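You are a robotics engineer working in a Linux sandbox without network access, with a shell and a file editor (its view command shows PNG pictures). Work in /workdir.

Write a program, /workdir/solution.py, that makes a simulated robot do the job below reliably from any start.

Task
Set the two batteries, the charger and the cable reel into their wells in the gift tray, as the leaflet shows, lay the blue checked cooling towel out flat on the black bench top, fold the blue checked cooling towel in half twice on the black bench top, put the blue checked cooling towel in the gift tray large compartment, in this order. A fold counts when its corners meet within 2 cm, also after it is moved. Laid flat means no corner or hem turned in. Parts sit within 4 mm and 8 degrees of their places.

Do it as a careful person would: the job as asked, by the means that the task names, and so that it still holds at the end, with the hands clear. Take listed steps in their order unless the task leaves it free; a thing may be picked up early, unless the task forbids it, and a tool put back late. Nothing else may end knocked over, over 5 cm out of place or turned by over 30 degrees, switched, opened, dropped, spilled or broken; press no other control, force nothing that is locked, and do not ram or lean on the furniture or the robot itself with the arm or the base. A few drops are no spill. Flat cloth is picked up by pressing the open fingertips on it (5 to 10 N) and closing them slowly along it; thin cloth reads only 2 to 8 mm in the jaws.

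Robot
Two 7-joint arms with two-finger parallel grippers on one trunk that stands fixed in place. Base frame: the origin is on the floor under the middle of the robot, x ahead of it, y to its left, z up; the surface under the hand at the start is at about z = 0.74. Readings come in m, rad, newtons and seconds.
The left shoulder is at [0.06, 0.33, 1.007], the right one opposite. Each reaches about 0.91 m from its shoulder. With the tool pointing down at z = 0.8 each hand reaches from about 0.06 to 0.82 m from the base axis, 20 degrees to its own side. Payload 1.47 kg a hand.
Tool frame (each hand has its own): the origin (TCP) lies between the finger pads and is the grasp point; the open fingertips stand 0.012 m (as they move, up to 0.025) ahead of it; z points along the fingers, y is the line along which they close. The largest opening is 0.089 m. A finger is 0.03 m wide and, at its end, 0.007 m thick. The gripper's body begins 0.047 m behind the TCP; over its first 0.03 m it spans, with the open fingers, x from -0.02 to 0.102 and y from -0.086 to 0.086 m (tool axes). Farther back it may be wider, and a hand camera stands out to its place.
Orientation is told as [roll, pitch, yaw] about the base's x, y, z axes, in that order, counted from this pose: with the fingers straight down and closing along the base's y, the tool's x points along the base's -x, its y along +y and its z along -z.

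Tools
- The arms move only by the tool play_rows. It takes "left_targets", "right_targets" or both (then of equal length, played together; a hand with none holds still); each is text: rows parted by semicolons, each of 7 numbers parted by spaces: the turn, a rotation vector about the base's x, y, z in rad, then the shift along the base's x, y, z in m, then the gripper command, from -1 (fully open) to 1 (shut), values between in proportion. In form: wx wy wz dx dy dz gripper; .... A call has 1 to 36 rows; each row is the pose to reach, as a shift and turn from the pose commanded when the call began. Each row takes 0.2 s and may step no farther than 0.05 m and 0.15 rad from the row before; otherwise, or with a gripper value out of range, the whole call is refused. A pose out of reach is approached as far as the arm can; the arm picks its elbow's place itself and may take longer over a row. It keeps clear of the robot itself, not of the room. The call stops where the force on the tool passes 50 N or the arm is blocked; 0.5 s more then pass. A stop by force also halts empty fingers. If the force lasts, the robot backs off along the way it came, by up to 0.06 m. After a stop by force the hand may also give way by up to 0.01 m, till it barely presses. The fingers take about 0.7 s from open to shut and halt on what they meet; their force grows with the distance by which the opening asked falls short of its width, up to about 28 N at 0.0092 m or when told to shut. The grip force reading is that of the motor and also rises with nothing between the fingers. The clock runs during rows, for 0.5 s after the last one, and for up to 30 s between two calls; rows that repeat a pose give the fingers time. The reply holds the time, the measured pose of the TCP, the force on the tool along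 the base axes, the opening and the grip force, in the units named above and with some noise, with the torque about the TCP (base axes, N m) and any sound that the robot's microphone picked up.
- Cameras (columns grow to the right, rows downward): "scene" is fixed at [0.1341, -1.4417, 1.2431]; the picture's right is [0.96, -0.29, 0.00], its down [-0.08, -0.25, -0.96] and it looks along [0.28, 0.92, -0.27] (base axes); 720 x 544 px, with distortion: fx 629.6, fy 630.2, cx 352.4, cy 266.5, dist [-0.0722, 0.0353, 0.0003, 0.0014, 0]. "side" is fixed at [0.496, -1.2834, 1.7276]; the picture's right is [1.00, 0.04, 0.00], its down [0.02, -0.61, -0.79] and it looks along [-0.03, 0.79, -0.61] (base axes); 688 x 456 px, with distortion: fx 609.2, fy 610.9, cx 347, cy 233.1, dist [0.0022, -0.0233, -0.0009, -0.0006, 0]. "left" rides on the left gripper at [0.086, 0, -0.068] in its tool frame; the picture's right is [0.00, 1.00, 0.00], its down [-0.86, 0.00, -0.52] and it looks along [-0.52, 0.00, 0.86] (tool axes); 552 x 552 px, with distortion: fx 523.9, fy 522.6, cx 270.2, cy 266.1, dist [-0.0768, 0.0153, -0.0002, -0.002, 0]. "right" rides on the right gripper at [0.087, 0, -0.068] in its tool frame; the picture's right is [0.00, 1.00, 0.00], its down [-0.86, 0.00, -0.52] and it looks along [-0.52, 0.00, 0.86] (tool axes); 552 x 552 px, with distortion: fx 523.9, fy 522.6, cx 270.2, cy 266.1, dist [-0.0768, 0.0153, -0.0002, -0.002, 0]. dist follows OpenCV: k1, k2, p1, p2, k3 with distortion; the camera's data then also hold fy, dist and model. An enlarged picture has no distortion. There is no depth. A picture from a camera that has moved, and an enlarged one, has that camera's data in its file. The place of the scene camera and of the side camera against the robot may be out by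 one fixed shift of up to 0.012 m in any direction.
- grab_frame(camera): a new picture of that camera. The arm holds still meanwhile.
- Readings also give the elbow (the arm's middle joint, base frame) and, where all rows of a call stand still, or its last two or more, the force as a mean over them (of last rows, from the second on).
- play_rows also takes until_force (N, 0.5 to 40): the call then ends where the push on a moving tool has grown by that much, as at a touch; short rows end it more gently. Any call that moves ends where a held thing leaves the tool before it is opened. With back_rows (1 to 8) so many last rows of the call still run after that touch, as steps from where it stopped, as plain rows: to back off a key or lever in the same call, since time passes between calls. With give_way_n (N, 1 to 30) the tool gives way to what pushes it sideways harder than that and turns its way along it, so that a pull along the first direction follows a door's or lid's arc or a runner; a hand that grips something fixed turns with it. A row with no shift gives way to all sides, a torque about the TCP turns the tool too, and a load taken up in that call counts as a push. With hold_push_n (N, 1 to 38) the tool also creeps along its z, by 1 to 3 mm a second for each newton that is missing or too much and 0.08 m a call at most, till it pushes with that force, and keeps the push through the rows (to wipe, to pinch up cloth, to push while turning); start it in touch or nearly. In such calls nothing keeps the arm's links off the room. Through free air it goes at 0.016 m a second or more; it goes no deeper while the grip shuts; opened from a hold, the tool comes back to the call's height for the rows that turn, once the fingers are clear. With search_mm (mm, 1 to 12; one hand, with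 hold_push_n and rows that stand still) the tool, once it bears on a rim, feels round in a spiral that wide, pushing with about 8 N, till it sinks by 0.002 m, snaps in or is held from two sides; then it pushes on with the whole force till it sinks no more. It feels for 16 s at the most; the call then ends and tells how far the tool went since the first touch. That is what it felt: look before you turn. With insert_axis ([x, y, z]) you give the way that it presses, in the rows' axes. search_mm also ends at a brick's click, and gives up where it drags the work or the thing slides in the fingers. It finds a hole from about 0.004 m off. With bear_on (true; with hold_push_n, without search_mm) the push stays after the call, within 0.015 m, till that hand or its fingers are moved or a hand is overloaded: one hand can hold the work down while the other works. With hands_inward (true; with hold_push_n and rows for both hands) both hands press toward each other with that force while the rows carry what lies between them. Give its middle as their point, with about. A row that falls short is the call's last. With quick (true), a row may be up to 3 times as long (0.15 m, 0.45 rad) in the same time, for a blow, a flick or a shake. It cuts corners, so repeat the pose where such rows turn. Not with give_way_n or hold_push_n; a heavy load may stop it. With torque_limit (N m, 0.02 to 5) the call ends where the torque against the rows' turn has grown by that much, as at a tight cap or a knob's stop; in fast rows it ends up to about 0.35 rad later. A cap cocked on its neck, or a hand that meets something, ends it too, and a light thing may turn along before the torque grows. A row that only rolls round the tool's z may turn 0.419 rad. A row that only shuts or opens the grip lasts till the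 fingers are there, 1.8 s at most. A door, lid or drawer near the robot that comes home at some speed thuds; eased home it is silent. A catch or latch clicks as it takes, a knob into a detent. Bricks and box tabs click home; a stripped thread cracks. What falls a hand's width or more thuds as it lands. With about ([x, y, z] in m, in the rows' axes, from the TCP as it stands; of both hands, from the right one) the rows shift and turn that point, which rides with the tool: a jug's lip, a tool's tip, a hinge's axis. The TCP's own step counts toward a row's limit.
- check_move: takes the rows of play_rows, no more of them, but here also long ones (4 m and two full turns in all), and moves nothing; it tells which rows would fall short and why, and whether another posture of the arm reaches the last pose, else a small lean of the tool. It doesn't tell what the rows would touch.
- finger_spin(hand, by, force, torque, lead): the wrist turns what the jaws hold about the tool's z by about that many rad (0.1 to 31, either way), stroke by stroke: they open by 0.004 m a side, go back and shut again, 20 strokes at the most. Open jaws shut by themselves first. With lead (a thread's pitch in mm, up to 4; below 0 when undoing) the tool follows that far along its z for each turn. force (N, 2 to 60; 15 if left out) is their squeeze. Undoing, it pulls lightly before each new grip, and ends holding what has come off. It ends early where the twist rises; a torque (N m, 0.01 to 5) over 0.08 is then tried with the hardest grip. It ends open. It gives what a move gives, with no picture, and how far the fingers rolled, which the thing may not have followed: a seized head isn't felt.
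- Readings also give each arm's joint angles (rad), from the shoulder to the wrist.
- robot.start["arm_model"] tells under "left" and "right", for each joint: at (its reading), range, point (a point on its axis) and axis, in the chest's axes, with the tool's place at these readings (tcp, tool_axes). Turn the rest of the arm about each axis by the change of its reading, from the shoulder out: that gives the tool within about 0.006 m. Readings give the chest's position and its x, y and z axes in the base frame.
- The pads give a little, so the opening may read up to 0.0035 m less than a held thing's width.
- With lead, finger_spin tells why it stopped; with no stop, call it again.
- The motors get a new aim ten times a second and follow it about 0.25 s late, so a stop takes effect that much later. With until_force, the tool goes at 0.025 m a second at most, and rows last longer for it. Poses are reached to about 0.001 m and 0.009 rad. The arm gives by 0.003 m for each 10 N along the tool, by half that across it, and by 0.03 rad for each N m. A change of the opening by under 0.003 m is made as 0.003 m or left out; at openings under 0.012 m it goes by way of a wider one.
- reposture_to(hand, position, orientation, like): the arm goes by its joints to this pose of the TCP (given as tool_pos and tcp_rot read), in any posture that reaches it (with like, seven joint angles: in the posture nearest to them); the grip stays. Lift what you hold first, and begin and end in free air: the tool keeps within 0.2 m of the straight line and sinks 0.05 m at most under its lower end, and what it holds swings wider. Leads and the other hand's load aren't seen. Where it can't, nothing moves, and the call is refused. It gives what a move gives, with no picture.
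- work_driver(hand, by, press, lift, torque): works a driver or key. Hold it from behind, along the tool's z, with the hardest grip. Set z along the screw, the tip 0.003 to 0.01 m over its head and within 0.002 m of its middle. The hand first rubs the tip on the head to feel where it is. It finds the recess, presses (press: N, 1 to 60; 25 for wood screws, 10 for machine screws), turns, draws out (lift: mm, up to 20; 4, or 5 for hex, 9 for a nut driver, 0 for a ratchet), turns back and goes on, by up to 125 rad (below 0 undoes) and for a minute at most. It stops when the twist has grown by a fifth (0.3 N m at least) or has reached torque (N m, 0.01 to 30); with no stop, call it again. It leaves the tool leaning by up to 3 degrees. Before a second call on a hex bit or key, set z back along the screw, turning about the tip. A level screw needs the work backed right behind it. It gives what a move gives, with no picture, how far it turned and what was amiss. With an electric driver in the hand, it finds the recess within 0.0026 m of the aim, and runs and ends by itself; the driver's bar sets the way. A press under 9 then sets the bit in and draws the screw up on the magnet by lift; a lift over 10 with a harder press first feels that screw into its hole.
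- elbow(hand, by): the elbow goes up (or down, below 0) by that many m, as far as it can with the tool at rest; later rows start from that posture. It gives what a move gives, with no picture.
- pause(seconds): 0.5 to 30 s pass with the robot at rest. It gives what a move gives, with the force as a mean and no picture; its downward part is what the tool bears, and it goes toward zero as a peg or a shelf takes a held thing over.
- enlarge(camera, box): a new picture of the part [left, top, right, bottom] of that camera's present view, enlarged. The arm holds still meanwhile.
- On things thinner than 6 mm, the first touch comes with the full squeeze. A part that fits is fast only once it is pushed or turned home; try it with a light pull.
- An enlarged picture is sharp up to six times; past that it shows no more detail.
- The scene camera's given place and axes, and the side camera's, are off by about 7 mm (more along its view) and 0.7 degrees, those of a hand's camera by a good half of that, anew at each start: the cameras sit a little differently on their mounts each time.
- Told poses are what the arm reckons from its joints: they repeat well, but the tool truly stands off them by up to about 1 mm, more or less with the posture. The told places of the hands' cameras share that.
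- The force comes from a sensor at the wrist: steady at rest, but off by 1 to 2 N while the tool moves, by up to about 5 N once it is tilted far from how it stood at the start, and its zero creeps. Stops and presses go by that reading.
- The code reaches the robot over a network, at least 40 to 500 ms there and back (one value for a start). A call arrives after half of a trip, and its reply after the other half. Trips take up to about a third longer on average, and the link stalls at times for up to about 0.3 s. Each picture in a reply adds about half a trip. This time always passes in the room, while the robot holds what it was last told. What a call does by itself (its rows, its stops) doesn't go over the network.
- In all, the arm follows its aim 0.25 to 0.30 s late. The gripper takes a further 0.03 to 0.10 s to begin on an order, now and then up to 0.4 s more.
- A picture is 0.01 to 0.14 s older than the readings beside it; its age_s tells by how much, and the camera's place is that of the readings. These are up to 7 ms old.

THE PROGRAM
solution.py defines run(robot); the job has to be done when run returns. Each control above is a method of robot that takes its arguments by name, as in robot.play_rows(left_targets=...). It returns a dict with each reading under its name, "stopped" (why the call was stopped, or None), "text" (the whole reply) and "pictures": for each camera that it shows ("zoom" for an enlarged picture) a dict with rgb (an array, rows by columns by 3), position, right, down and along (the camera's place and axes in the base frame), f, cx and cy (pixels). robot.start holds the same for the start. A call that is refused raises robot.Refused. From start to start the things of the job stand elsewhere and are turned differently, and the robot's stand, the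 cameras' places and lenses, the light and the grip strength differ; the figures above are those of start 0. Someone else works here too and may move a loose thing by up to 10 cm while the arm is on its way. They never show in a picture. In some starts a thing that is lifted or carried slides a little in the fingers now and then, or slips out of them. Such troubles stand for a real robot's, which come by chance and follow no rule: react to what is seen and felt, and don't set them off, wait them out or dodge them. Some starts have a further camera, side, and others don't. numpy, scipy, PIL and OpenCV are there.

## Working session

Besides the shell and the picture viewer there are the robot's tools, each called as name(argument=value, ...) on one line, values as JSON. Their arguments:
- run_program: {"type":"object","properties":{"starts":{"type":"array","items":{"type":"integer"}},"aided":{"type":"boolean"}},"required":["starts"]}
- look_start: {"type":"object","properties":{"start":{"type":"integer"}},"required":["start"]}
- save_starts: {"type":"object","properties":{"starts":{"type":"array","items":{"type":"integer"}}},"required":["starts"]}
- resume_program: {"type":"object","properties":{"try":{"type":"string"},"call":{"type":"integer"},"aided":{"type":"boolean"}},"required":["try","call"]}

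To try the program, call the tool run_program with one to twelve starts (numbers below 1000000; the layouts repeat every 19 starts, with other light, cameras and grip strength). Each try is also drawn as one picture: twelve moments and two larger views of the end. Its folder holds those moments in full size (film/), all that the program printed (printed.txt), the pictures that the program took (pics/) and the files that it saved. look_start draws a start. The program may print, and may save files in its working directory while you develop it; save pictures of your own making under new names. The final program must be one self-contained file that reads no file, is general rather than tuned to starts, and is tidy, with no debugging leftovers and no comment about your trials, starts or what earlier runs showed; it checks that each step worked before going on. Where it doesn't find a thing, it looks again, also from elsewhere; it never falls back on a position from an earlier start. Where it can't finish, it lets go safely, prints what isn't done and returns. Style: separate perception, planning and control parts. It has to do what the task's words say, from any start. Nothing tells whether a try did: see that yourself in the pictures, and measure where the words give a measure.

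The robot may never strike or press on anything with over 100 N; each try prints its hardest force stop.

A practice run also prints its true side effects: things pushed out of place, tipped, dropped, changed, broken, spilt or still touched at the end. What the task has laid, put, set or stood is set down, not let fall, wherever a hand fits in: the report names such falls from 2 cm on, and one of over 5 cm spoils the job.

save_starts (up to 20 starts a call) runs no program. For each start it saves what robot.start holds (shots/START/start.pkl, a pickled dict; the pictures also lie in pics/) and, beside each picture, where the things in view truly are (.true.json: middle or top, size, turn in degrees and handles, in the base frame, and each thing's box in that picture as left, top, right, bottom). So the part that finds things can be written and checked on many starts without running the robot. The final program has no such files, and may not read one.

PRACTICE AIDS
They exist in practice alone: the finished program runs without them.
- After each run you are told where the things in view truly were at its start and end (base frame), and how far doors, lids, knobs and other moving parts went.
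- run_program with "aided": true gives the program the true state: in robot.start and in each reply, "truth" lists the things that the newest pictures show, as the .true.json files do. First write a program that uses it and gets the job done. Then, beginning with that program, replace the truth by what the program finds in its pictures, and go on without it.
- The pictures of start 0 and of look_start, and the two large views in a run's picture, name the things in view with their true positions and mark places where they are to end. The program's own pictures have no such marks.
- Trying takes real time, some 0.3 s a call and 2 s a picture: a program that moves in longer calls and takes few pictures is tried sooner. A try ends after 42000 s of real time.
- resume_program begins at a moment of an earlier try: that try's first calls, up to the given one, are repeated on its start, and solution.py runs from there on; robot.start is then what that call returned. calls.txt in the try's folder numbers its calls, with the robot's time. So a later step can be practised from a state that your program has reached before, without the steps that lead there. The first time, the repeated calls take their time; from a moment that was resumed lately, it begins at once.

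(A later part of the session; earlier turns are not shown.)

```bash
cd /workdir/dev; cat e_cloth.py
```

```text
# ---------------------------------------------------------------- the job: handling cloth

PATIENCE = 4200  # seconds, after which the towel is not laid out any more
LAST_ROUND = PATIENCE - 800


class Slipped(Exception):
    """The towel is not where the hands expect it."""


class ClothHandler:
    """Sees, pinches, carries and releases the towel."""

    def __init__(self, bench):
        self.bench, self.arms, self.eyes = bench, bench.arms, bench.eyes
        self.area = WorkArea(bench.find_edge(), bench.tray)
        self.last_seen = self.area.centre + [0.1, 0.15]
        self.facing = {}

    def sheet(self, view, z=CLOTH_Z):
        return Sheet(view, functools.partial(self.area.shows_bench, view), z)

    def view_from_above(self, hand, xy, distance):
        target = at_height(xy, BENCH_Z)
        yaws = SIDE[hand] * math.pi * np.array([0.5, 1.5, 1.0])
        poses = [viewpoint(hand, target, distance, yaw, self.bench.tray, tilt=0.45) for yaw in yaws]
        pose = next(filter(None, poses), None)
        if pose:
            self.arms.approach({hand: pose})
        return self.eyes.look(hand)

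    def survey(self, distance=0.52, z=CLOTH_Z):
        """The whole towel as seen from above; it is searched for where it is not in its last place."""
        shifts = itertools.product((0.0, 0.25), (0.0, 0.3, -0.3))
        for xy in [self.last_seen] + [self.area.centre + shift for shift in shifts]:
            for _ in range(3):
                sheet = self.sheet(self.view_from_above(self.free_hand_for(xy), xy, distance), z)
                if sheet.area < 0.003:
                    break
                aim, xy = xy, (sheet.outline.min(axis=0) + sheet.outline.max(axis=0)) / 2
                if np.linalg.norm(xy - aim) < 0.05:
                    break
            if sheet.area > 0.003:
                self.last_seen = xy
                return sheet
        raise Unfinished("the towel was not found")

    def free_hand_for(self, xy):
        """The hand that is nearer to a place, after the other has made room."""
        hand, other = HANDS if xy[1] > -0.09 else HANDS[::-1]
        self.bench.park(other)
        return hand

    def hover_over(self, grip, spots, yaws):
        """Brings open hands over spots on the towel's edge and returns these as seen from there."""
        self.arms.approach({hand: grip.start(hand, spot, yaws[hand]).shifted(0.075 * UP).but(opening=FULL_OPENING)
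                            for hand, spot in spots.items()})
        seen = {}
        for hand, spot in spots.items():
            sheet = self.sheet(self.eyes.look(hand))
            if not len(sheet.outline) or np.linalg.norm(sheet.outline - spot.p, axis=1).min() > 0.022 + spot.blunt:
                raise Slipped
            seen[hand] = sheet.corner_near(spot)
            note("hover", hand, _D.n - 1, spot.p, (seen[hand].p - spot.p) * 1000, seen[hand].blunt * 1000, seen[hand].score)
        return seen

    def press_on(self, hand, grip, spot, yaw):
        """Sets the open fingertips down and tips the hand until both fingers bear. Returns the grip as it then is."""
        arms, start = self.arms, grip.start(hand, spot, yaw)
        arms.move({hand: start.shifted(0.02 * UP)}, step=0.02, settle=2)
        unloaded = arms.load(hand)
        arms.move({hand: start}, step=0.01)
        for _ in range(7):
            height = tips_of(arms.pose[hand])[2]
            arms.move({hand: grip.pose(hand, spot, yaw, grip.opening, height)}, settle=3, hold_push_n=grip.push)
            lever = bearing_point(arms.load(hand) - unloaded, arms.pose[hand]) @ spot.inward
            note("  touch", grip.thick * 1000, tips_of(arms.pose[hand])[2] * 1000, (arms.load(hand) - unloaded)[2], lever * 1000)
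            if -0.05 < lever < 0.012 or grip.thick > 0.006:
                break
            grip = grip.levelled(lever)
        return grip

    def take(self, grips, spots, yaws):
        """Pinches the towel at spots on its edge, deeper where a tip is missing. Returns the poses at the pinch."""
        poses = {}
        for hand, spot in self.hover_over(grips[0], spots, yaws).items():
            spot = replace(spot, p=spot.p + max(spot.blunt - 0.008, 0.0) * spot.inward)
            _, poses[hand] = self.pinch_by_any(hand, grips, spot, yaws[hand])
        return poses

    def pinch(self, hand, grip, spot, yaw):
        """Pinches the towel and lifts it a little. Returns the hand's pose at the pinch."""
        arms = self.arms
        grip = self.press_on(hand, grip, spot, yaw)
        arms.move({hand: grip.closing(hand, spot, yaw, tips_of(arms.pose[hand])[2])}, hold_push_n=grip.push)
        arms.move({hand: arms.pose[hand].shifted(0.002 * UP)})
        arms.move({hand: arms.pose[hand].but(opening=0.0)})
        note("pinched", arms.opening(hand) * 1000)
        pinched = arms.pose[hand]
        if arms.opening(hand) < grip.least:
            arms.move({hand: grip.start(hand, spot, yaw)}, jaw=0.012)
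            raise Slipped
        self.carry({hand: tip_pose(hand, tips_of(pinched)[:2] + grip.slack * spot.inward, 0.02, pinched.yaw)})
        note("lifted", arms.opening(hand) * 1000)
        if arms.opening(hand) <= grip.partial:
            arms.move({hand: [pinched, grip.start(hand, spot, yaw)]}, jaw=0.012)
            raise Slipped
        self.facing[hand] = yaw - angle_of(spot.inward)
        return pinched

    def pinch_by_any(self, hand, grips, spot, yaw):
        """Tries some grips in turn. Returns the one that holds and the pose at the pinch."""
        for grip in grips:
            with contextlib.suppress(Slipped):
                return grip, self.pinch(hand, grip, spot, yaw)
        raise Slipped

    def yaw_for(self, hand, inner):
        """The yaw that has a hand's inner finger on the given side."""
        return wrap(inner + self.facing[hand], middle_yaw(hand, self.area.centre))

    def holds(self, hand):
        return self.arms.pose[hand].opening == 0 and self.arms.opening(hand) > 0.0004

    def carry(self, paths, step=0.03, **options):
        """Moves hands that hold the towel, and sees that they still do."""
        stopped = self.arms.move(paths, step=step, **options)
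        if stopped or not all(map(self.holds, paths)):
            note("slipped", *[self.arms.opening(hand) * 1000 for hand in paths])
            raise Slipped

    def release(self, *hands, opening=0.05):
        arms = self.arms
        arms.move({hand: arms.pose[hand].but(opening=opening) for hand in hands}, jaw=0.012)
        arms.move({hand: arms.pose[hand].at_z(max(arms.pose[hand].p[2], 0.85)) for hand in hands})

    def put_down(self):
        """Lays whatever the hands still hold down in the work area and lets it go."""
        arms, area = self.arms, self.area
        holding = list(filter(self.holds, HANDS))
        for hand in set(HANDS) - set(holding[:1]):
            self.release(hand)
            self.bench.park(hand)
        for hand in holding[:1]:
            now = arms.pose[hand]
            line = laying_line(area.centre - [0.06, 0.0], area.centre + [0.14, 0.0], 0.2)
            stations = [(now.p[:2], HANGING), (line[0][0], HANGING), *line]
            arms.move({hand: [tip_pose(hand, xy, max(height, 0.03), now.yaw) for xy, height in stations]}, step=0.03)
            self.release(hand)
            self.last_seen = area.centre

    def let_go(self):
        """Lowers what the hands still hold to just above the bench or the tray, and releases it there."""
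        for hand in (hand for hand in HANDS if self.arms.pose[hand].opening == 0):
            pose = self.arms.pose[hand]
            if self.holds(hand):
                self.arms.move({hand: pose.at_z(min(pose.p[2], 0.81 if self.area.tray.covers(pose.p, 0.05) else 0.785))})
            self.release(hand)

    def shake_out(self):
        """Hangs the towel from a pleat in its top layer, which undoes its folds, and lays it in the work area."""
        for _ in range(4):
            view = self.view_from_above(self.free_hand_for(self.last_seen), self.last_seen, 0.45)
            cloth = blue_cloth(view, self.area.tray)
            hand, spot = pleat_spot(cloth, self.area.tray) if len(cloth) > 500 else (None, None)
            if hand is None:
                return
            yaw = jaw_yaw(hand, spot)
            self.bench.park(HANDS[hand == "left"])
            self.arms.approach({hand: PLEAT_GRIP.start(hand, spot, yaw).shifted(0.08 * UP)})
            try:
                self.pinch(hand, PLEAT_GRIP, spot, yaw)
                return self.put_down()
            except Slipped:
                self.let_go()

    def brush(self, hand, start, end):
        """Passes the fingers just over the folded towel to turn a hem back out. They stand apart, as shut ones snag it."""
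        arms, yaw = self.arms, jaw_yaw(hand, Corner(end, unit(start - end)))
        first, last = (tip_pose(hand, xy, 0.007, yaw, opening=0.016) for xy in (start, end))
        arms.approach({hand: first.shifted(0.035 * UP)})
        arms.move({hand: first}, step=0.012)
        arms.move({hand: last}, step=0.005, until_force=5)
        arms.move({hand: arms.pose[hand].at_z(0.84)})

    def feel_thickness(self, hand, corner, depths):
        """How high the cloth lies under a light press, at some depths inside a corner."""
        arms, yaw, heights = self.arms, jaw_yaw(hand, corner), []
        spots = [tip_pose(hand, corner.p + depth * corner.inward, 0.007, yaw) for depth in depths]
        self.bench.park(HANDS[hand == "left"])
        arms.approach({hand: spots[0].shifted(0.03 * UP)})
        for spot in spots:
            arms.move({hand: [arms.pose[hand].at_z(spot.p[2] + 0.02), spot.shifted(0.02 * UP), spot]}, step=0.012, settle=2)
            arms.move({hand: spot}, settle=8, hold_push_n=4)
            heights.append(tips_of(arms.pose[hand])[2])
        arms.move({hand: arms.pose[hand].at_z(0.84)})
        note("feel", np.array(heights) * 1000)
        return np.array(heights)

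    def slide(self, hand, path):
        """Presses lightly at the first of some poses and slides through the others."""
        arms = self.arms
        arms.approach({hand: path[0].shifted(0.04 * UP)})
        arms.move({hand: path[0]}, step=0.01, settle=2)
        arms.move({hand: path[0]}, settle=6, hold_push_n=2.5)
        arms.move({hand: [pose.at_z(arms.pose[hand].p[2]) for pose in path]}, settle=1, hold_push_n=2.5)
        arms.move({hand: arms.pose[hand].at_z(0.84)})

    def smooth(self, corners, layers):
        """Slides the top layer at some corners, given by hand with their shifts, and turns their tips back out."""
        def paths(heights):
            return {hand: smoothing_path(hand, *corners[hand], heights[hand]) for hand in corners}

        arms, push = self.arms, SMOOTHING_GRIP.push
        for hand in set(HANDS) - set(corners):
            self.bench.park(hand)
        starts = {hand: path[0] for hand, path in paths(dict.fromkeys(corners, 0.004 + 0.0015 * layers)).items()}
        if not arms.approach({hand: pose.shifted(0.03 * UP) for hand, pose in starts.items()}):
            return
        arms.move(starts, step=0.01, settle=2)
        arms.move(starts, settle=4, hold_push_n=push)
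        note("  press", *[(tips_of(arms.pose[h])[2] * 1000, arms.force(h)) for h in corners])
        arms.move(paths({hand: tips_of(arms.pose[hand])[2] for hand in corners}), settle=1, hold_push_n=push)
        note("  slid", *[(tips_of(arms.pose[h])[2] * 1000, arms.force(h)) for h in corners])
        arms.move({hand: arms.pose[hand].at_z(0.84) for hand in corners})


# ---------------------------------------------------------------- the job: laying the towel out flat

class Spreader:
    """Gets two corners of a long edge into the hands and lays the towel out from them."""

    def __init__(self, cloth):
        self.cloth, self.arms, self.area = cloth, cloth.arms, cloth.area
        self.shunned = []

    def lay_flat(self, anew=False):
        """Returns the towel as seen once it lies flat in the work area. With `anew` it is laid out at least once."""
        before, idle = None, 0
        while self.arms.clock < PATIENCE:
            sheet, flat = (self.cloth.survey(), False) if anew and not before else self.smooth_out()
            if flat:
                return sheet
            idle = idle + 1 if before and sheet.lies_as(before) else 0
            corners, before = idle < 2 and near_corners(sheet, self.area), sheet
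            try:
                if corners:
                    self.turn_over(corners)
                elif idle == 3:
                    self.cloth.shake_out()
                else:
                    self.untangle(sheet)
            except Slipped:
                self.cloth.put_down()
        raise Unfinished("the towel does not lie flat")

    def smooth_out(self):
        """Turns the corners of a towel that lies open back out. Returns it as then seen, and whether it lies flat."""
        for lap in range(4):
            sheet = self.cloth.survey()
            shape = sheet.shape
            if not shape or not shape.is_like(FLAT, 0.03) or np.linalg.norm(shape.middle - self.area.centre) > 0.05:
                break
            corners = sheet.own_corners()
            near, far = corners[::3], corners[1:3]
            note("own", mm([c.blunt for c in corners]), [c.score for c in corners])
            tucked_under = any(corner.blunt > (0.0105 if lap else 0.0135) for corner in near)
            doubtful = [corner for corner in (far if lap or tucked_under else corners)
                        if corner.blunt > min(0.008 + 0.0035 * lap, 0.015)]
            if not doubtful or lap == 3:
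                return sheet, not (doubtful or tucked_under) and shape.is_like(FLAT)
            for corner in doubtful:
                self.cloth.smooth({"left" if corner.p[1] > shape.middle[1] else "right": (corner, np.zeros(2))}, layers=1)
        return sheet, False

    def draw_taut(self, xy, inner):
        """Lifts the towel clear in both hands and draws them apart. Returns their distance and their yaws."""
        arms, cloth, height = self.arms, self.cloth, TOWEL_SHORT + 0.05
        apart = (arms.pose["left"].p - arms.pose["right"].p)[:2]
        span = min(np.linalg.norm(apart) - 0.02, 0.42)
        yaws = {hand: cloth.yaw_for(hand, inner[hand]) for hand in HANDS}
        closer = at_height(unit(apart) * 0.012, 0.0)
        cloth.carry({hand: within_reach(hand, arms.pose[hand].at_z(0.92).shifted(-SIDE[hand] * closer)) for hand in HANDS})
        cloth.carry(side_by_side(xy, height, span - 0.025, yaws), settle=2)
        slack = arms.force("right")[1] - arms.force("left")[1]
        while span < HANGING:
            cloth.carry(side_by_side(xy, height, span, yaws), settle=2)
            note("  span", span, arms.force("right")[1] - arms.force("left")[1] - slack)
            if arms.force("right")[1] - arms.force("left")[1] - slack > 1.0:
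                break
            span += 0.008
        return span - 0.008, yaws
< truncated lines 295-325 >
...tangle(self, sheet):
        """Hangs the towel from one corner, which shows another. With no corner to be seen, any tip will do."""
        cloth, area = self.cloth, self.area
        shunned, self.shunned = self.shunned, []
        corners = [c for c in sheet.corners if c.score > 1.0 and can_pinch("left", c, area.tray)]
        corner = min(corners, key=lambda c: any(np.linalg.norm(c.p - p) < 0.07 for p in shunned), default=None)
        middle = sheet.outline.mean(axis=0)
        tips = sorted(sheet.outline[::10], key=lambda p: -np.linalg.norm(p - middle))
        first = corner or next((tip for tip in map(sheet.tip_at, tips) if can_pinch("left", tip, area.tray)), None)
        if first is None or not sheet.sure.all() and area.tray.covers(sheet.outline, 0.02).any():
            return cloth.shake_out()
        cloth.bench.park("right")
        note("first", bool(corner))
        cloth.take(CORNER_GRIPS, {"left": first}, {"left": leading_yaw("left", first)})
        self.trail()
        if corner:
            self.take_second_corner()
        else:
            cloth.release("left")

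    def trail(self):
        """Hangs the towel from the left hand and lays it down lengthwise, its far end toward the right hand."""
        now, area, yaw = self.arms.pose["left"], self.area, self.cloth.yaw_for("left", -math.pi / 2)
        start = np.array([area.near + 0.17, max(area.right + 0.08, -0.12)])
        line = laying_line(start, start + [0.0, HANGING], HANGING - 0.04)
        lift = [tip_pose("left", now.p[:2], 0.2, now.yaw), tip_pose("left", (start[0], now.p[1]), 0.45, yaw)]
        self.cloth.carry({"left": lift + [tip_pose("left", xy, max(height, 0.02), yaw) for xy, height in line]})
        self.cloth.last_seen = start + [0.0, HANGING / 2]

    def take_second_corner(self):
        """The right hand takes the corner that shares a long edge with the held one, if need be via the diagonal."""
        cloth, arms, diagonal = self.cloth, self.arms, []
        for lap in range(2):
            held = arms.pose["left"].p[:2]
            sheet = cloth.sheet(cloth.view_from_above("right", (self.area.near + 0.14, held[1] - 0.31), 0.46))
            if not len(sheet.outline):
                raise Slipped
            note("second", _D.n - 1, [(c.score, np.linalg.norm(c.p - held)) for c in sheet.corners if c.score > 0.3], *(towel_truth() or []))
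            neighbour = next((c for c in sheet.corners if c.score > 0.6 and 0.325 < np.linalg.norm(c.p - held) < 0.39
                              and c.inward @ heading(angle_of(held - c.p) - math.pi / 4) > 0.9
                              and can_pinch("right", c, self.area.tray)), None)
            if neighbour and lies_on_top(sheet, neighbour):
                cloth.take(CORNER_GRIPS, {"right": neighbour}, {"right": leading_yaw("right", neighbour)})
                if self.lay_out():
                    return
            elif lap:  # a neighbour lifted from beneath would hook the upper half over the held edge
                self.shunned = diagonal + ([neighbour.p] if neighbour else [])
                break
            else:
                tip = sheet.tip_farthest_from(held)
                cloth.take(CORNER_GRIPS, {"right": tip}, {"right": jaw_yaw("right", tip)})
            long_enough = self.lay_triangle()
            diagonal = [tips_of(arms.pose[hand])[:2] for hand in HANDS]
            cloth.release("right")
            if not long_enough:
                break
        cloth.release("left")


# ---------------------------------------------------------------- the job: folding and packing the towel

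class Folder:
    """Folds the flat towel twice and puts it in the tray."""

    def __init__(self, cloth, flat):
        self.cloth, self.arms, self.area = cloth, cloth.arms, cloth.area
        self.sheet, self.phases = flat, flat.corner_phases()

    def lies_like(self, size, slack):
        return bool(self.sheet.shape) and self.sheet.shape.is_like(size, slack)

    def fold_twice(self):
        """Whether the towel has come to lie folded twice with its corners together."""
        for fold, unfolded in ((self.fold_lengthwise, FLAT), (self.fold_across, HALF)):
            for _ in range(2):
                note("==", fold.__name__, "call", _D.calls)
                if fold():
                    break
                if not self.lies_like(unfolded, 0.016):
                    return False
            else:
                return False
        return True

    def fold_lengthwise(self):
        """Takes the far corners onto the near ones."""
        cloth, sheet = self.cloth, self.sheet
        near_right, far_right, far_left, near_left = sheet.own_corners()
        spots, targets = {"left": far_left, "right": far_right}, {"left": near_left, "right": near_right}
        turns = {hand: -SIDE[hand] * math.pi / 2 for hand in HANDS}
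        yaws = {hand: jaw_yaw(hand, spots[hand], turns[hand]) for hand in HANDS}
        try:
            seen = cloth.hover_over(CORNER_GRIP, spots, yaws)
            arcs = {}
            for hand, target in targets.items():
                spot = replace(spots[hand], p=seen[hand].p)
                grip, start = cloth.pinch_by_any(hand, far_corner_grips(hand, seen[hand]), spot, yaws[hand])
                goal = mirrored(spot.p + (grip.depth - 0.005) * spot.inward, spots[hand], target)
                arcs[hand] = fold_arc(hand, start, goal, turns[hand], -0.45 * target.inward, 0.1, 0.012)
            cloth.carry(arcs, step=0.02)
            cloth.release(*HANDS, opening=0.04)
            cloth.last_seen = (sheet.shape.middle + sheet.shape.middle_of("near").p) / 2
        except Slipped:
            cloth.let_go()
        return self.align(HALF, [near_left, near_right])

    def fold_across(self):
        """Takes the left end, both layers of it, onto the right end."""
        cloth, shape = self.cloth, self.sheet.shape
        corner = self.sheet.outermost(shape.corners[0])
        spot, target = (replace(end, p=end.p - 0.012 * corner.edges[0]) for end in map(shape.middle_of, ("left", "right")))
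        turn = wrap(angle_of(-target.inward) - angle_of(spot.inward))
        yaw = jaw_yaw("left", spot)
        try:
            cloth.hover_over(TWO_LAYER_GRIP, {"left": spot}, {"left": yaw})
            _, start = cloth.pinch_by_any("left", FOLDING_GRIPS, spot, yaw)
            cloth.carry({"left": fold_arc("left", start, target.p + (TWO_LAYER_GRIP.depth + 0.004) * target.inward, turn,
                                          -0.3 * target.inward, 0.09, 0.02)}, step=0.025)
            cloth.release("left", opening=0.04)
            cloth.last_seen = (shape.middle + target.p) / 2
        except Slipped:
            cloth.let_go()
        self.sheet = cloth.survey(0.4)
        if not self.lies_like(QUARTER, 0.035):
            return False
        self.brush_flap(corner)
        return self.align(QUARTER, [corner]) and self.is_even() and self.advance_flap()

    def brush_flap(self, corner):
        """The pinch leaves the flap's hem turned back: one hand holds the towel while the other brushes it out."""
        arms, (hold, strokes) = self.arms, brushing_plan(corner)
        arms.approach({"left": hold.shifted(0.05 * UP)})
        arms.move({"left": hold}, step=0.012)
        arms.move({"left": hold}, settle=3, hold_push_n=6, bear_on=True)
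        for start, end in strokes:
            self.cloth.brush("right", start, end)
        arms.move({"left": arms.pose["left"].at_z(0.85)})

    def is_even(self):
        """Whether the open corner feels as it should: a hidden layer that ends short makes it thin, a tucked one thick."""
        corner = self.sheet.outermost(self.sheet.shape.corners[0])
        behind, tip, inside = self.cloth.feel_thickness("left", corner, (0.037, 0.02, 0.075))
        return tip > (behind + inside) / 2 + 0.00015 and max(tip, behind) < inside + 0.003

    def advance_flap(self):
        """Towing tends to draw the flap back, so it is slid a little ahead. True if the towel still lies neat."""
        top, outer = self.open_corners(QUARTER)[0]
        shift = np.clip(outer.edges @ (top.p - outer.p), 0.0, 0.007) + FLAP_LEAD
        note("advance", mm(shift))
        self.cloth.smooth({"left": (top, -shift @ outer.edges)}, layers=4)
        self.sheet = self.cloth.survey(0.36, BENCH_Z + 0.006)
        return self.lies_like(QUARTER, 0.02)

    def align(self, size, lower):
        """Slides the corners that were turned over onto the lower ones, as these were noted. True if they meet.

        After the first fold the top layer is kept a little short, so that the lower one can be seen."""
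        layers, distance, play, short = (2, 0.52, 0.008, (0.003, 0.0)) if size is HALF else (4, 0.36, 0.0, (0.0, 0.0))
        for lap in range(5):
            self.sheet = self.cloth.survey(distance, BENCH_Z + 0.0015 * layers)
            if not self.lies_like(size, 0.035):
                return False
            stacks = self.open_corners(size)
            lower = [lower_corner(*stack, noted, play) for stack, noted in zip(stacks, lower)]
            moves = [(top, goal.p + short - top.p) for (top, _), goal in zip(stacks, lower)]
            note("align", *[(mm(s), t.score, "show", mm(o.edges @ (o.p - t.p))) for (t, s), (_, o) in zip(moves, stacks)])
            moves = {hand: move if move[0].score > 1.0 else (outer, np.zeros(2))
                     for hand, move, (_, outer) in zip(HANDS, moves, stacks)
                     if np.linalg.norm(move[1]) > 0.004 + 0.001 * lap or move[0].score <= 1.0 or size is HALF and not lap}
            if not moves:
                return self.lies_like(size, 0.016) and all(top.gap_to(outer) < 0.014 for top, outer in stacks)
            self.cloth.smooth(moves, layers)
        return False

    def open_corners(self, size):
        """The top and the outermost corner wherever the folded towel's own corners lie on each other, left first."""
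        sheet = self.sheet
        near_right, _, _, near_left = sheet.shape.corners
        if size is QUARTER:
            return [sheet.stack_at(near_right, self.phases[3][::-1], 1, 3)]
        right, _, left, _ = sheet.shape.sides - 0.145  # the wider an end, the farther its layers are apart
        return [sheet.stack_at(near_left, self.phases[2][::-1], 1, 2, left),
                sheet.stack_at(near_right, self.phases[1][::-1], 0, 2, right)]

    def put_in_tray(self):
        """Tows the towel by its closed corner, where all layers hang together. True if it then lies folded in the tray."""
        cloth, bench, shape, hand = self.cloth, self.cloth.bench, self.sheet.shape, "right"
        bench.park("left")
        bench.locate_tray()
        tray = self.area.tray = bench.tray
        corner, bearing = shape.corners[2], angle_of(shape.points[2] - shape.points[0])
        for _ in range(5):
            note("== tow", corner.p, bearing)
            yaws = {hand: jaw_yaw(hand, corner, 1.5 * (tray.yaw + PACKED_BEARING - bearing))}
            try:
                if tray.covers(corner.p, 0.05):
                    self.arms.approach({hand: FOUR_LAYER_GRIP.start(hand, corner, yaws[hand]).shifted(0.075 * UP)})
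                    _, start = cloth.pinch_by_any(hand, TOWING_GRIPS, corner, yaws[hand])
                else:
                    start = cloth.take(TOWING_GRIPS, {hand: corner}, yaws)[hand]
                path = towing_path(hand, start, bearing, tray)
                for leg in filter(None, (path[:3], path[3:7], path[7:12], path[12:])):  # no halt over the tray's rim
                    cloth.carry({hand: leg}, step=0.025)
                cloth.release(hand, opening=0.04)
            except Slipped:
                cloth.let_go()
            grip = tips_of(self.arms.pose[hand])[:2]
            bearing += self.arms.pose[hand].yaw - yaws[hand]
            cloth.last_seen = grip - 0.1 * heading(bearing)
            seen = blue_cloth(cloth.view_from_above(hand, cloth.last_seen, 0.38), tray)
            note("packed", _D.n - 1, len(seen) and (bounding_box(seen), room_in_compartment(seen, tray)), tips())
            if not is_folded_twice(seen):
                break
            if room_in_compartment(seen, tray) > -0.025:
                return self.settle_in_tray(hand, seen)
            corner, bearing = leading_corner(seen, grip)
            if not can_pinch(hand, corner, tray, FOUR_LAYER_GRIP):
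                break
        return False

    def settle_in_tray(self, hand, seen):
        """Slides the towel clear of the walls. True if it then lies there with its corners together."""
        cloth, tray = self.cloth, self.area.tray
        cloth.last_seen = tray.points([0.0, COMPARTMENT_Y, 0.0])[:2]
        for _ in range(3):
            if room_in_compartment(seen, tray) > 0.006:
                break
            cloth.slide(hand, centring_path(hand, seen, tray))
            seen = blue_cloth(cloth.view_from_above(hand, cloth.last_seen, 0.38), tray)
            note("centred", _D.n - 1, len(seen) and (bounding_box(seen), room_in_compartment(seen, tray)), tips())
            if not is_folded_twice(seen):
                return False
        corner, _ = leading_corner(seen, tray.points([-0.2, 0.2, 0.0])[:2])
        sheet = cloth.sheet(cloth.view_from_above(hand, corner.p + 0.08 * corner.inward, 0.36), TRAY_FLOOR + 0.006)
        top, outer = sheet.stack_at(corner, self.phases[3][::-1], 1, 4)
        note("in tray", _D.n - 1, mm(outer.edges @ (top.p - outer.p)), top.score, tips())
        return room_in_compartment(seen, tray) > 0.0 and top.score > 0.8 and top.gap_to(outer) < 0.015


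# ---------------------------------------------------------------- the whole job

def pack_towel(bench):
    """A towel that does not come out neat is opened and folded anew, as long as there is time."""
    cloth, towed = ClothHandler(bench), False
    for lap in itertools.count():
        note("== lap", lap)
        if towed or lap and cloth.survey().area < 0.6 * TOWEL_LONG * TOWEL_SHORT:
            cloth.shake_out()
        folder = Folder(cloth, Spreader(cloth).lay_flat(anew=lap > 0))
        neat = folder.fold_twice()
        towed = neat or bench.arms.clock > LAST_ROUND and folder.lies_like(QUARTER, 0.02)
        if towed and folder.put_in_tray() and neat:
            return
        if bench.arms.clock > LAST_ROUND:
            raise Unfinished("the towel's corners do not meet in the tray")
        print("The towel is not neat %s: folding it anew." % ("in the tray" if towed else "on the bench"))


def set_parts(bench):
    bench.get_to_know()
    PartSetter(bench).set_all()


def run(robot):
    bench = Bench(robot)
    steps = [("the parts into their wells", set_parts), ("the towel flat, folded twice and into the tray", pack_towel)]
    try:
        while steps:
            steps[0][1](bench)
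            del steps[0]
    except (Unfinished, robot.Refused) as trouble:
        print("Not done: %s (%s)" % ("; ".join(name for name, _ in steps), trouble))
    bench.withdraw()
```

```bash
cd /workdir/dev; cat b_cloth.py; grep -n FLAP_LEAD *.py | head
```

```text
# ---------------------------------------------------------------- perception: the towel

TOWEL_LONG, TOWEL_SHORT = 0.395, 0.295
FLAT, HALF, QUARTER = (TOWEL_SHORT, TOWEL_LONG), (0.148, TOWEL_LONG), (0.149, 0.2)  # depth and width on the bench
CHECK = 0.03
CLOTH_Z = BENCH_Z + 0.001


def find_bench_edge(view):
    """How far ahead the bench begins, as told by the brown strip along its edge. None if that is not seen."""
    ahead = np.arange(0.12, 0.6, 0.002)
    x, y = np.meshgrid(ahead, view.on_level(view.middle, BENCH_Z)[0, 1] + np.linspace(-0.1, 0.1, 51), indexing="ij")
    points = np.dstack([x, y, np.full(x.shape, BENCH_Z)])
    red, _, blue = np.moveaxis(view.sample(points), -1, 0)
    brown = ndimage.uniform_filter1d(np.median((red - blue) / (red + blue + 10), axis=1), 3)
    ridge = (brown - np.maximum(np.roll(brown, 6), np.roll(brown, -6))) * (view.shows(points, 15).mean(axis=1) > 0.7)
    return ahead[ridge.argmax()] if ridge.max() > 0.05 else None


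@dataclass(eq=False)
class Corner:
    """A corner of the towel's outline. `blunt` is how much of its tip is missing (m)."""
    p: np.ndarray
    inward: np.ndarray
    blunt: float = 0.0
    score: float = 0.0

    @property
    def edges(self):
        """The directions in which its two edges leave it, counter-clockwise."""
        return np.array([heading(angle_of(self.inward) + turn) for turn in (-math.pi / 4, math.pi / 4)])

    def gap_to(self, other):
        return np.linalg.norm(self.p - other.p)


@dataclass
class Shape:
    """The four-sided figure that an outline follows, counter-clockwise from its near right corner.

    `ragged` is how far the outline falls short of its sides, away from the corners."""
    corners: list
    ragged: float

    @property
    def points(self):
        return np.array([corner.p for corner in self.corners])

    @property
    def middle(self):
        return self.points.mean(axis=0)

    @property
    def sides(self):
        return np.linalg.norm(np.roll(self.points, -1, axis=0) - self.points, axis=1)

    def middle_of(self, side):
        """The middle of a side, facing inward."""
        index = ("right", "far", "left", "near").index(side)
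        a, b = self.points[index], self.points[(index + 1) % 4]
        return Corner((a + b) / 2, left_of(unit(b - a)))

    def is_like(self, size, slack=0.012):
        """Whether it is a neat rectangle of this depth and width."""
        return np.abs(self.sides - size * 2).max() < slack and self.ragged < 0.8 * slack


def fit_line(points):
    """A point on the best line through some points, its direction from first to last, and the scatter."""
    middle = points.mean(axis=0)
    _, spread, axes = np.linalg.svd(points - middle, full_matrices=False)
    return middle, axes[0] * np.sign(axes[0] @ (points[-1] - points[0])), spread[1] / math.sqrt(len(points))


def crossing(a, along_a, b, along_b):
    return a + along_a * ((b - a) @ left_of(along_b)) / (along_a @ left_of(along_b))


class Sheet:
    """The towel as one picture shows it, mapped onto a level plane. `allowed` tells where it may lie."""
    SPACING = 0.002

    def __init__(self, view, allowed, z=CLOTH_Z):
        self.view, self.z = view, z
        middle = view.on_level(view.middle, z)[0]
        self.cell = max(np.linalg.norm(at_height(middle, z) - view.centre) / 480, 0.0005)
        self.origin = middle - 340 * self.cell
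        grid = self.origin + self.cell * np.stack(np.meshgrid(np.arange(680), np.arange(680)), axis=-1)
        grid = np.dstack([grid, np.full(grid.shape[:2], z)])
        self.rgb = cv2.GaussianBlur(view.sample(grid), (0, 0), 0.8)
        self.known = view.shows(grid) & allowed(grid)
        self.blueness = (self.rgb[..., 2] - self.rgb[..., 0]) / (self.rgb[..., 2] + self.rgb[..., 0] + 20)
        self.mask = self._segment()
        self.area = self.mask.sum() * self.cell ** 2
        self.outline, self.sure = self._trace()

    def _segment(self):
        blue = self.known & (self.blueness > 0.17) & (self.rgb[..., 2] > 50)
        if blue.sum() < 100:
            return np.zeros_like(blue)
        light = self.rgb[..., 2]
        size = round(0.07 / self.cell) | 1
        near = cv2.dilate(blue.astype(np.uint8), np.ones((size, size))) > 0
        ground = self._ground_light(self.known & ~near)
        level = ground + 0.4 * (np.median(light[blue]) - ground)
        mask = self.known & near & ((light > level) | (self.blueness > 0.12) & (light > (level + ground) / 2))
        labels, count = ndimage.label(cv2.morphologyEx(mask.astype(np.uint8), cv2.MORPH_OPEN, np.ones((3, 3))))
        if not count:
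            return np.zeros_like(blue)
        return ndimage.binary_fill_holes(labels == 1 + np.argmax(ndimage.sum(blue, labels, range(1, count + 1))))

    def _ground_light(self, bare):
        """How light the bench is at each place, glare included, as told by the bare stretches around it."""
        light = self.rgb[..., 2]
        usual = np.median(light[bare]) if bare.any() else 40.0
        total, weight = (ndimage.uniform_filter(image, round(0.11 / self.cell)) for image in (light * bare, 1.0 * bare))
        return np.clip((total + 0.01 * usual) / (weight + 0.01), usual, usual + 60)

    def _trace(self):
        """The outline, counter-clockwise at even spacing, and where it is not just the end of the view."""
        contours, _ = cv2.findContours(self.mask.astype(np.uint8), cv2.RETR_EXTERNAL, cv2.CHAIN_APPROX_NONE)
        if self.area < 4e-4:
            return np.zeros((0, 2)), np.zeros(0, bool)
        cells = max(contours, key=len).reshape(-1, 2)[::-1]
        points = self.origin + self.cell * ndimage.gaussian_filter1d(cells.astype(float), 1.0, axis=0, mode="wrap")
        run = np.concatenate([[0], np.cumsum(np.linalg.norm(np.diff(points, axis=0), axis=1))])
        at = np.arange(0, run[-1], self.SPACING)
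        outline = np.column_stack([np.interp(at, run, points[:, k]) for k in (0, 1)])
        return outline, self.value(cv2.erode(self.known.astype(np.uint8), np.ones((7, 7))), outline) > 0

    def lies_as(self, other):
        return np.linalg.norm(self.outline.mean(axis=0) - other.outline.mean(axis=0)) < 0.003

    def value(self, image, points):
        cells = np.clip(np.round((np.asarray(points) - self.origin) / self.cell).astype(int), 0, len(image) - 1)
        return image[cells[..., 1], cells[..., 0]]

    def check_waves(self, p, first, second, size=CHECK):
        """The check's waves along two directions in a square patch: size near 1 where it lies flat and square."""
        steps = np.arange(0.002, 0.002 + size, 0.001) + 0.0005
        patch = self.value(self.blueness, p + steps[:, None, None] * first + steps[:, None] * second)
        patch = (patch - patch.mean()) / (patch.std() + 1e-3)
        wave = np.exp(-2j * math.pi * steps / CHECK)
        return 2.3 * np.array([(patch.mean(axis=1) * wave).mean(), (patch.mean(axis=0) * wave).mean()]) * math.sqrt(2)

    def corner_at(self, index, skip, span):
        """The corner formed by the outline's stretches before and after a point, if they are square."""
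        lines = []
        for way in (1, -1):
            at = (index + way * np.arange(round(skip / self.SPACING), round(span / self.SPACING) + 1)) % len(self.outline)
            if not self.sure[at].all():
                return None
            lines.append(fit_line(self.outline[at]))
        (a, first, rough_a), (b, second, rough_b) = lines
        skew = wrap(angle_of(second) - angle_of(first) - math.pi / 2)
        if abs(skew) > 0.4 or max(rough_a, rough_b) > 0.0015:
            return None
        p, inward = crossing(a, first, b, second), unit(first + second)
        score = np.abs(self.check_waves(p, first, second)).min() - 1.2 * abs(skew) - 250 * max(rough_a, rough_b)
        return Corner(p, inward, self.bluntness(p, inward), score)

    def bluntness(self, p, inward):
        offsets = self.outline - p
        return max(0.0, np.min(offsets[np.linalg.norm(offsets, axis=1) < 0.06] @ inward, initial=0.06))

    def corners(self):
        """The outline's square corners at which the check runs with both edges, best first."""
        count, found = len(self.outline), []
        if count < 60:
            return []
        before, after = self.outline - np.roll(self.outline, 15, axis=0), np.roll(self.outline, -15, axis=0) - self.outline
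        turn = np.arctan2(before[:, 0] * after[:, 1] - before[:, 1] * after[:, 0], np.sum(before * after, axis=1))
        for index in np.flatnonzero(turn > 0.7)[::2]:
            for skip, span, handicap in ((0.005, 0.03, 0.1), (0.006, 0.05, 0.0), (0.02, 0.06, 0.1)):
                corner = self.corner_at(index, skip, span)
                if corner and corner.blunt < 0.03:
                    found.append(replace(corner, score=corner.score - handicap))
        found.sort(key=lambda corner: -corner.score)
        best = []
        for corner in found:
            if corner.score > -0.2 and all(np.linalg.norm(corner.p - other.p) > 0.025 for other in best):
                best.append(corner)
        return best

    def corner_near(self, guess):
        """The outline's corner that matches a guess, or else the guess."""
        return next((corner for corner in self.corners if corner.score > 0.4 and corner.gap_to(guess) < 0.015
                     and corner.inward @ guess.inward > 0.9), guess)

    def corner_phases(self):
        """For each corner of the flat towel, the phases with which the check's waves leave it along its edges."""
        points, sides = self.shape.points, []
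        for a, b in zip(points, np.roll(points, -1, axis=0)):
            along = unit(b - a)
            sides.append(np.mean([self.check_waves(a + along * at, along, left_of(along), 2 * CHECK)[1]
                                  for at in np.arange(CHECK, np.linalg.norm(b - a) - 3 * CHECK, CHECK)]))
        return [np.angle([sides[k - 1], sides[k]]) for k in range(4)]

    def corner_by_check(self, guess, phases):
        """Where, within half a check of a guess, the top layer's check has its corner. A bent tip does not affect this."""
        corner, skip = guess, 0.014
        for _ in range(2):
            middle = corner.p + (skip + CHECK) * corner.edges.sum(axis=0)
            turned = [Corner(middle, heading(angle_of(guess.inward) + turn)) for turn in np.arange(-0.25, 0.26, 0.01)]
            waves = [self.check_waves(middle - CHECK * c.edges.sum(axis=0), *c.edges, 2 * CHECK) for c in turned]
            best, wave = max(zip(turned, waves), key=lambda pair: np.abs(pair[1]).sum())
            depth = wrap(CHECK + (np.angle(wave) - phases) * CHECK / (2 * math.pi), best.edges @ (middle - guess.p), CHECK)
            corner = Corner(middle - depth @ best.edges, best.inward, score=np.abs(wave).min())
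        return corner

    def own_corners(self):
        """Where the corners of a towel that lies open belong, as told by its check. A hem turned in makes them blunt."""
        found = map(self.corner_by_check, self.shape.corners, self.corner_phases())
        return [replace(corner, blunt=max(rough.blunt, np.linalg.norm(self.outline - corner.p, axis=1).min()))
                for corner, rough in zip(found, self.shape.corners)]

    def edge_near(self, p, across, along):
        """How far `across` from a point the cloth begins, on a short stretch `along` from there, also in the tray."""
        steps = np.arange(-0.035, 0.025, 0.0005)
        points = p + steps[:, None, None] * across + np.arange(0.012, 0.047, 0.001)[:, None] * along
        blue = np.percentile(self.value(self.blueness, points), 65, axis=1)
        ground = max(blue[:6].mean(), 0.0)
        blur = 5.0 * (self.cell - 0.0007)
        level = ground + 0.3 * (np.percentile(blue[-60:], 15) - ground) + 0.02
        return blur + steps[np.argmax(blue > max(level, 0.038))]

    def outermost(self, corner):
        """The corner that the edges of all layers together make near a given one."""
        depths = [self.edge_near(corner.p, *edges) for edges in (corner.edges, corner.edges[::-1])]
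        return Corner(corner.p + depths @ corner.edges, corner.inward)

    def stack_at(self, guess, phases, edge, checks, behind=0.007):
        """At a corner where layers lie on each other: the top layer's corner and the outermost one.

        The top layer's check is followed along one `edge` from some `checks` away, where its crease keeps it in place.
        Along that edge, its corner is taken to lie about so far `behind` the outermost one."""
        outer = self.outermost(self.outermost(guess))
        along, across = outer.edges[edge], outer.edges[1 - edge]
        start = outer.p + (checks * CHECK + behind) * along
        top = replace(outer, p=start + (self.edge_near(start, across, along) + 0.002) * across)
        for _ in range(checks):
            top = self.corner_by_check(top, phases)
            top.p -= CHECK * top.edges[edge]
        return self.corner_by_check(top, phases), outer

    def tip_at(self, p):
        """The outline's point `p` as a corner that faces the cloth around it."""
        cloth = self.origin + self.cell * np.argwhere(self.mask)[::7, ::-1]
        return Corner(p, unit((cloth[np.linalg.norm(cloth - p, axis=1) < 0.05] - p).sum(axis=0)))

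    def tip_farthest_from(self, p):
        tip = self.tip_at(self.outline[np.argmax(np.linalg.norm(self.outline - p, axis=1))])
        return next((corner for corner in self.corners if corner.score > 0.6 and corner.gap_to(tip) < 0.02), tip)

    def shape(self):
        """The four-sided figure that fits the outline, or None where that is nothing like a rectangle."""
        if len(self.outline) < 60:
            return None
        box = cv2.minAreaRect(np.float32(self.outline * 1000))
        if self.area < 0.75e-6 * box[1][0] * box[1][1]:
            return None
        points = cv2.boxPoints(box).astype(float) / 1000
        points = points[np.argsort([angle_of(p - points.mean(axis=0)) for p in points])]
        for band in (0.04, 0.012, 0.006):
            lines, ragged = [], 0.0
            for a, b in zip(points, np.roll(points, -1, axis=0)):
                along, off = ((self.outline - a) @ np.column_stack([unit(b - a), left_of(unit(b - a))])).T
                beside = (along > 0.022) & (along < np.linalg.norm(b - a) - 0.022) & (off < 0.06)
                near = np.flatnonzero(beside & (np.abs(off) < band))
                if len(near) < 12:
                    return None
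                lines.append(fit_line(self.outline[near[np.argsort(along[near])]])[:2])
                ragged = max(ragged, off[beside].max())
            points = np.array([crossing(*lines[k - 1], *lines[k]) for k in range(4)])
        inwards = [unit(lines[k][1] - lines[k - 1][1]) for k in range(4)]
        return Shape([Corner(p, inward, self.bluntness(p, inward)) for p, inward in zip(points, inwards)], ragged)


def blue_cloth(view, tray):
    """Points on the towel's blue checks. Unlike a Sheet, this also holds on the light ground of the tray."""
    cells = np.stack(np.meshgrid(np.arange(-150, 151), np.arange(-150, 151)), axis=-1)
    points = view.on_level(view.middle, BENCH_Z)[0] + 0.002 * cells
    points = np.dstack([points, np.full(points.shape[:2], TRAY_FLOOR + 0.005)])
    red, _, blue = np.moveaxis(view.sample(points, cv2.GaussianBlur(view.rgb, (0, 0), 1.2)), -1, 0)
    among_wells = tray.covers(points, 0.01) & (tray.local(points)[..., 1] < DIVIDER_Y - 0.004)
    mask = (blue - red > 0.1 * (blue + red + 40)) & view.shows(points) & ~among_wells & ~tray.in_leaflet_zone(points)
    mask = cv2.morphologyEx(mask.astype(np.uint8), cv2.MORPH_OPEN, disc(3))
    labels, count = ndimage.label(cv2.morphologyEx(mask, cv2.MORPH_CLOSE, disc(13)))
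    return max((points[labels == label][:, :2] for label in range(1, count + 1)), key=len, default=np.zeros((0, 2)))


def is_folded_twice(cloth):
    if len(cloth) < 1000:
        return False
    _, _, length, width = bounding_box(cloth)
    return -0.025 < length - QUARTER[1] < 0.022 and -0.025 < width - QUARTER[0] < 0.022


def room_in_compartment(cloth, tray):
    """How far the towel stays clear of the large compartment's walls; below 0 where it reaches over them."""
    return np.min(COMPARTMENT_HALF - np.abs(tray.local(cloth) - [0.0, COMPARTMENT_Y]))


def leading_corner(cloth, near):
    """The corner of a folded towel that is nearest to a place, and the bearing of the diagonal toward it."""
    middle, lie, length, width = bounding_box(cloth)
    along, across = (way * np.sign(way @ (near - middle)) for way in (heading(lie), left_of(heading(lie))))
    diagonal = along * length + across * width
    return Corner(middle + diagonal / 2, -unit(along + across)), angle_of(diagonal)
c_cloth.py:6:FLAP_LEAD = (0.008, 0.005)  # across and along the folded towel; about half of it is lost as hand and cloth give
e_cloth.py:472:        shift = np.clip(outer.edges @ (top.p - outer.p), 0.0, 0.007) + FLAP_LEAD
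```

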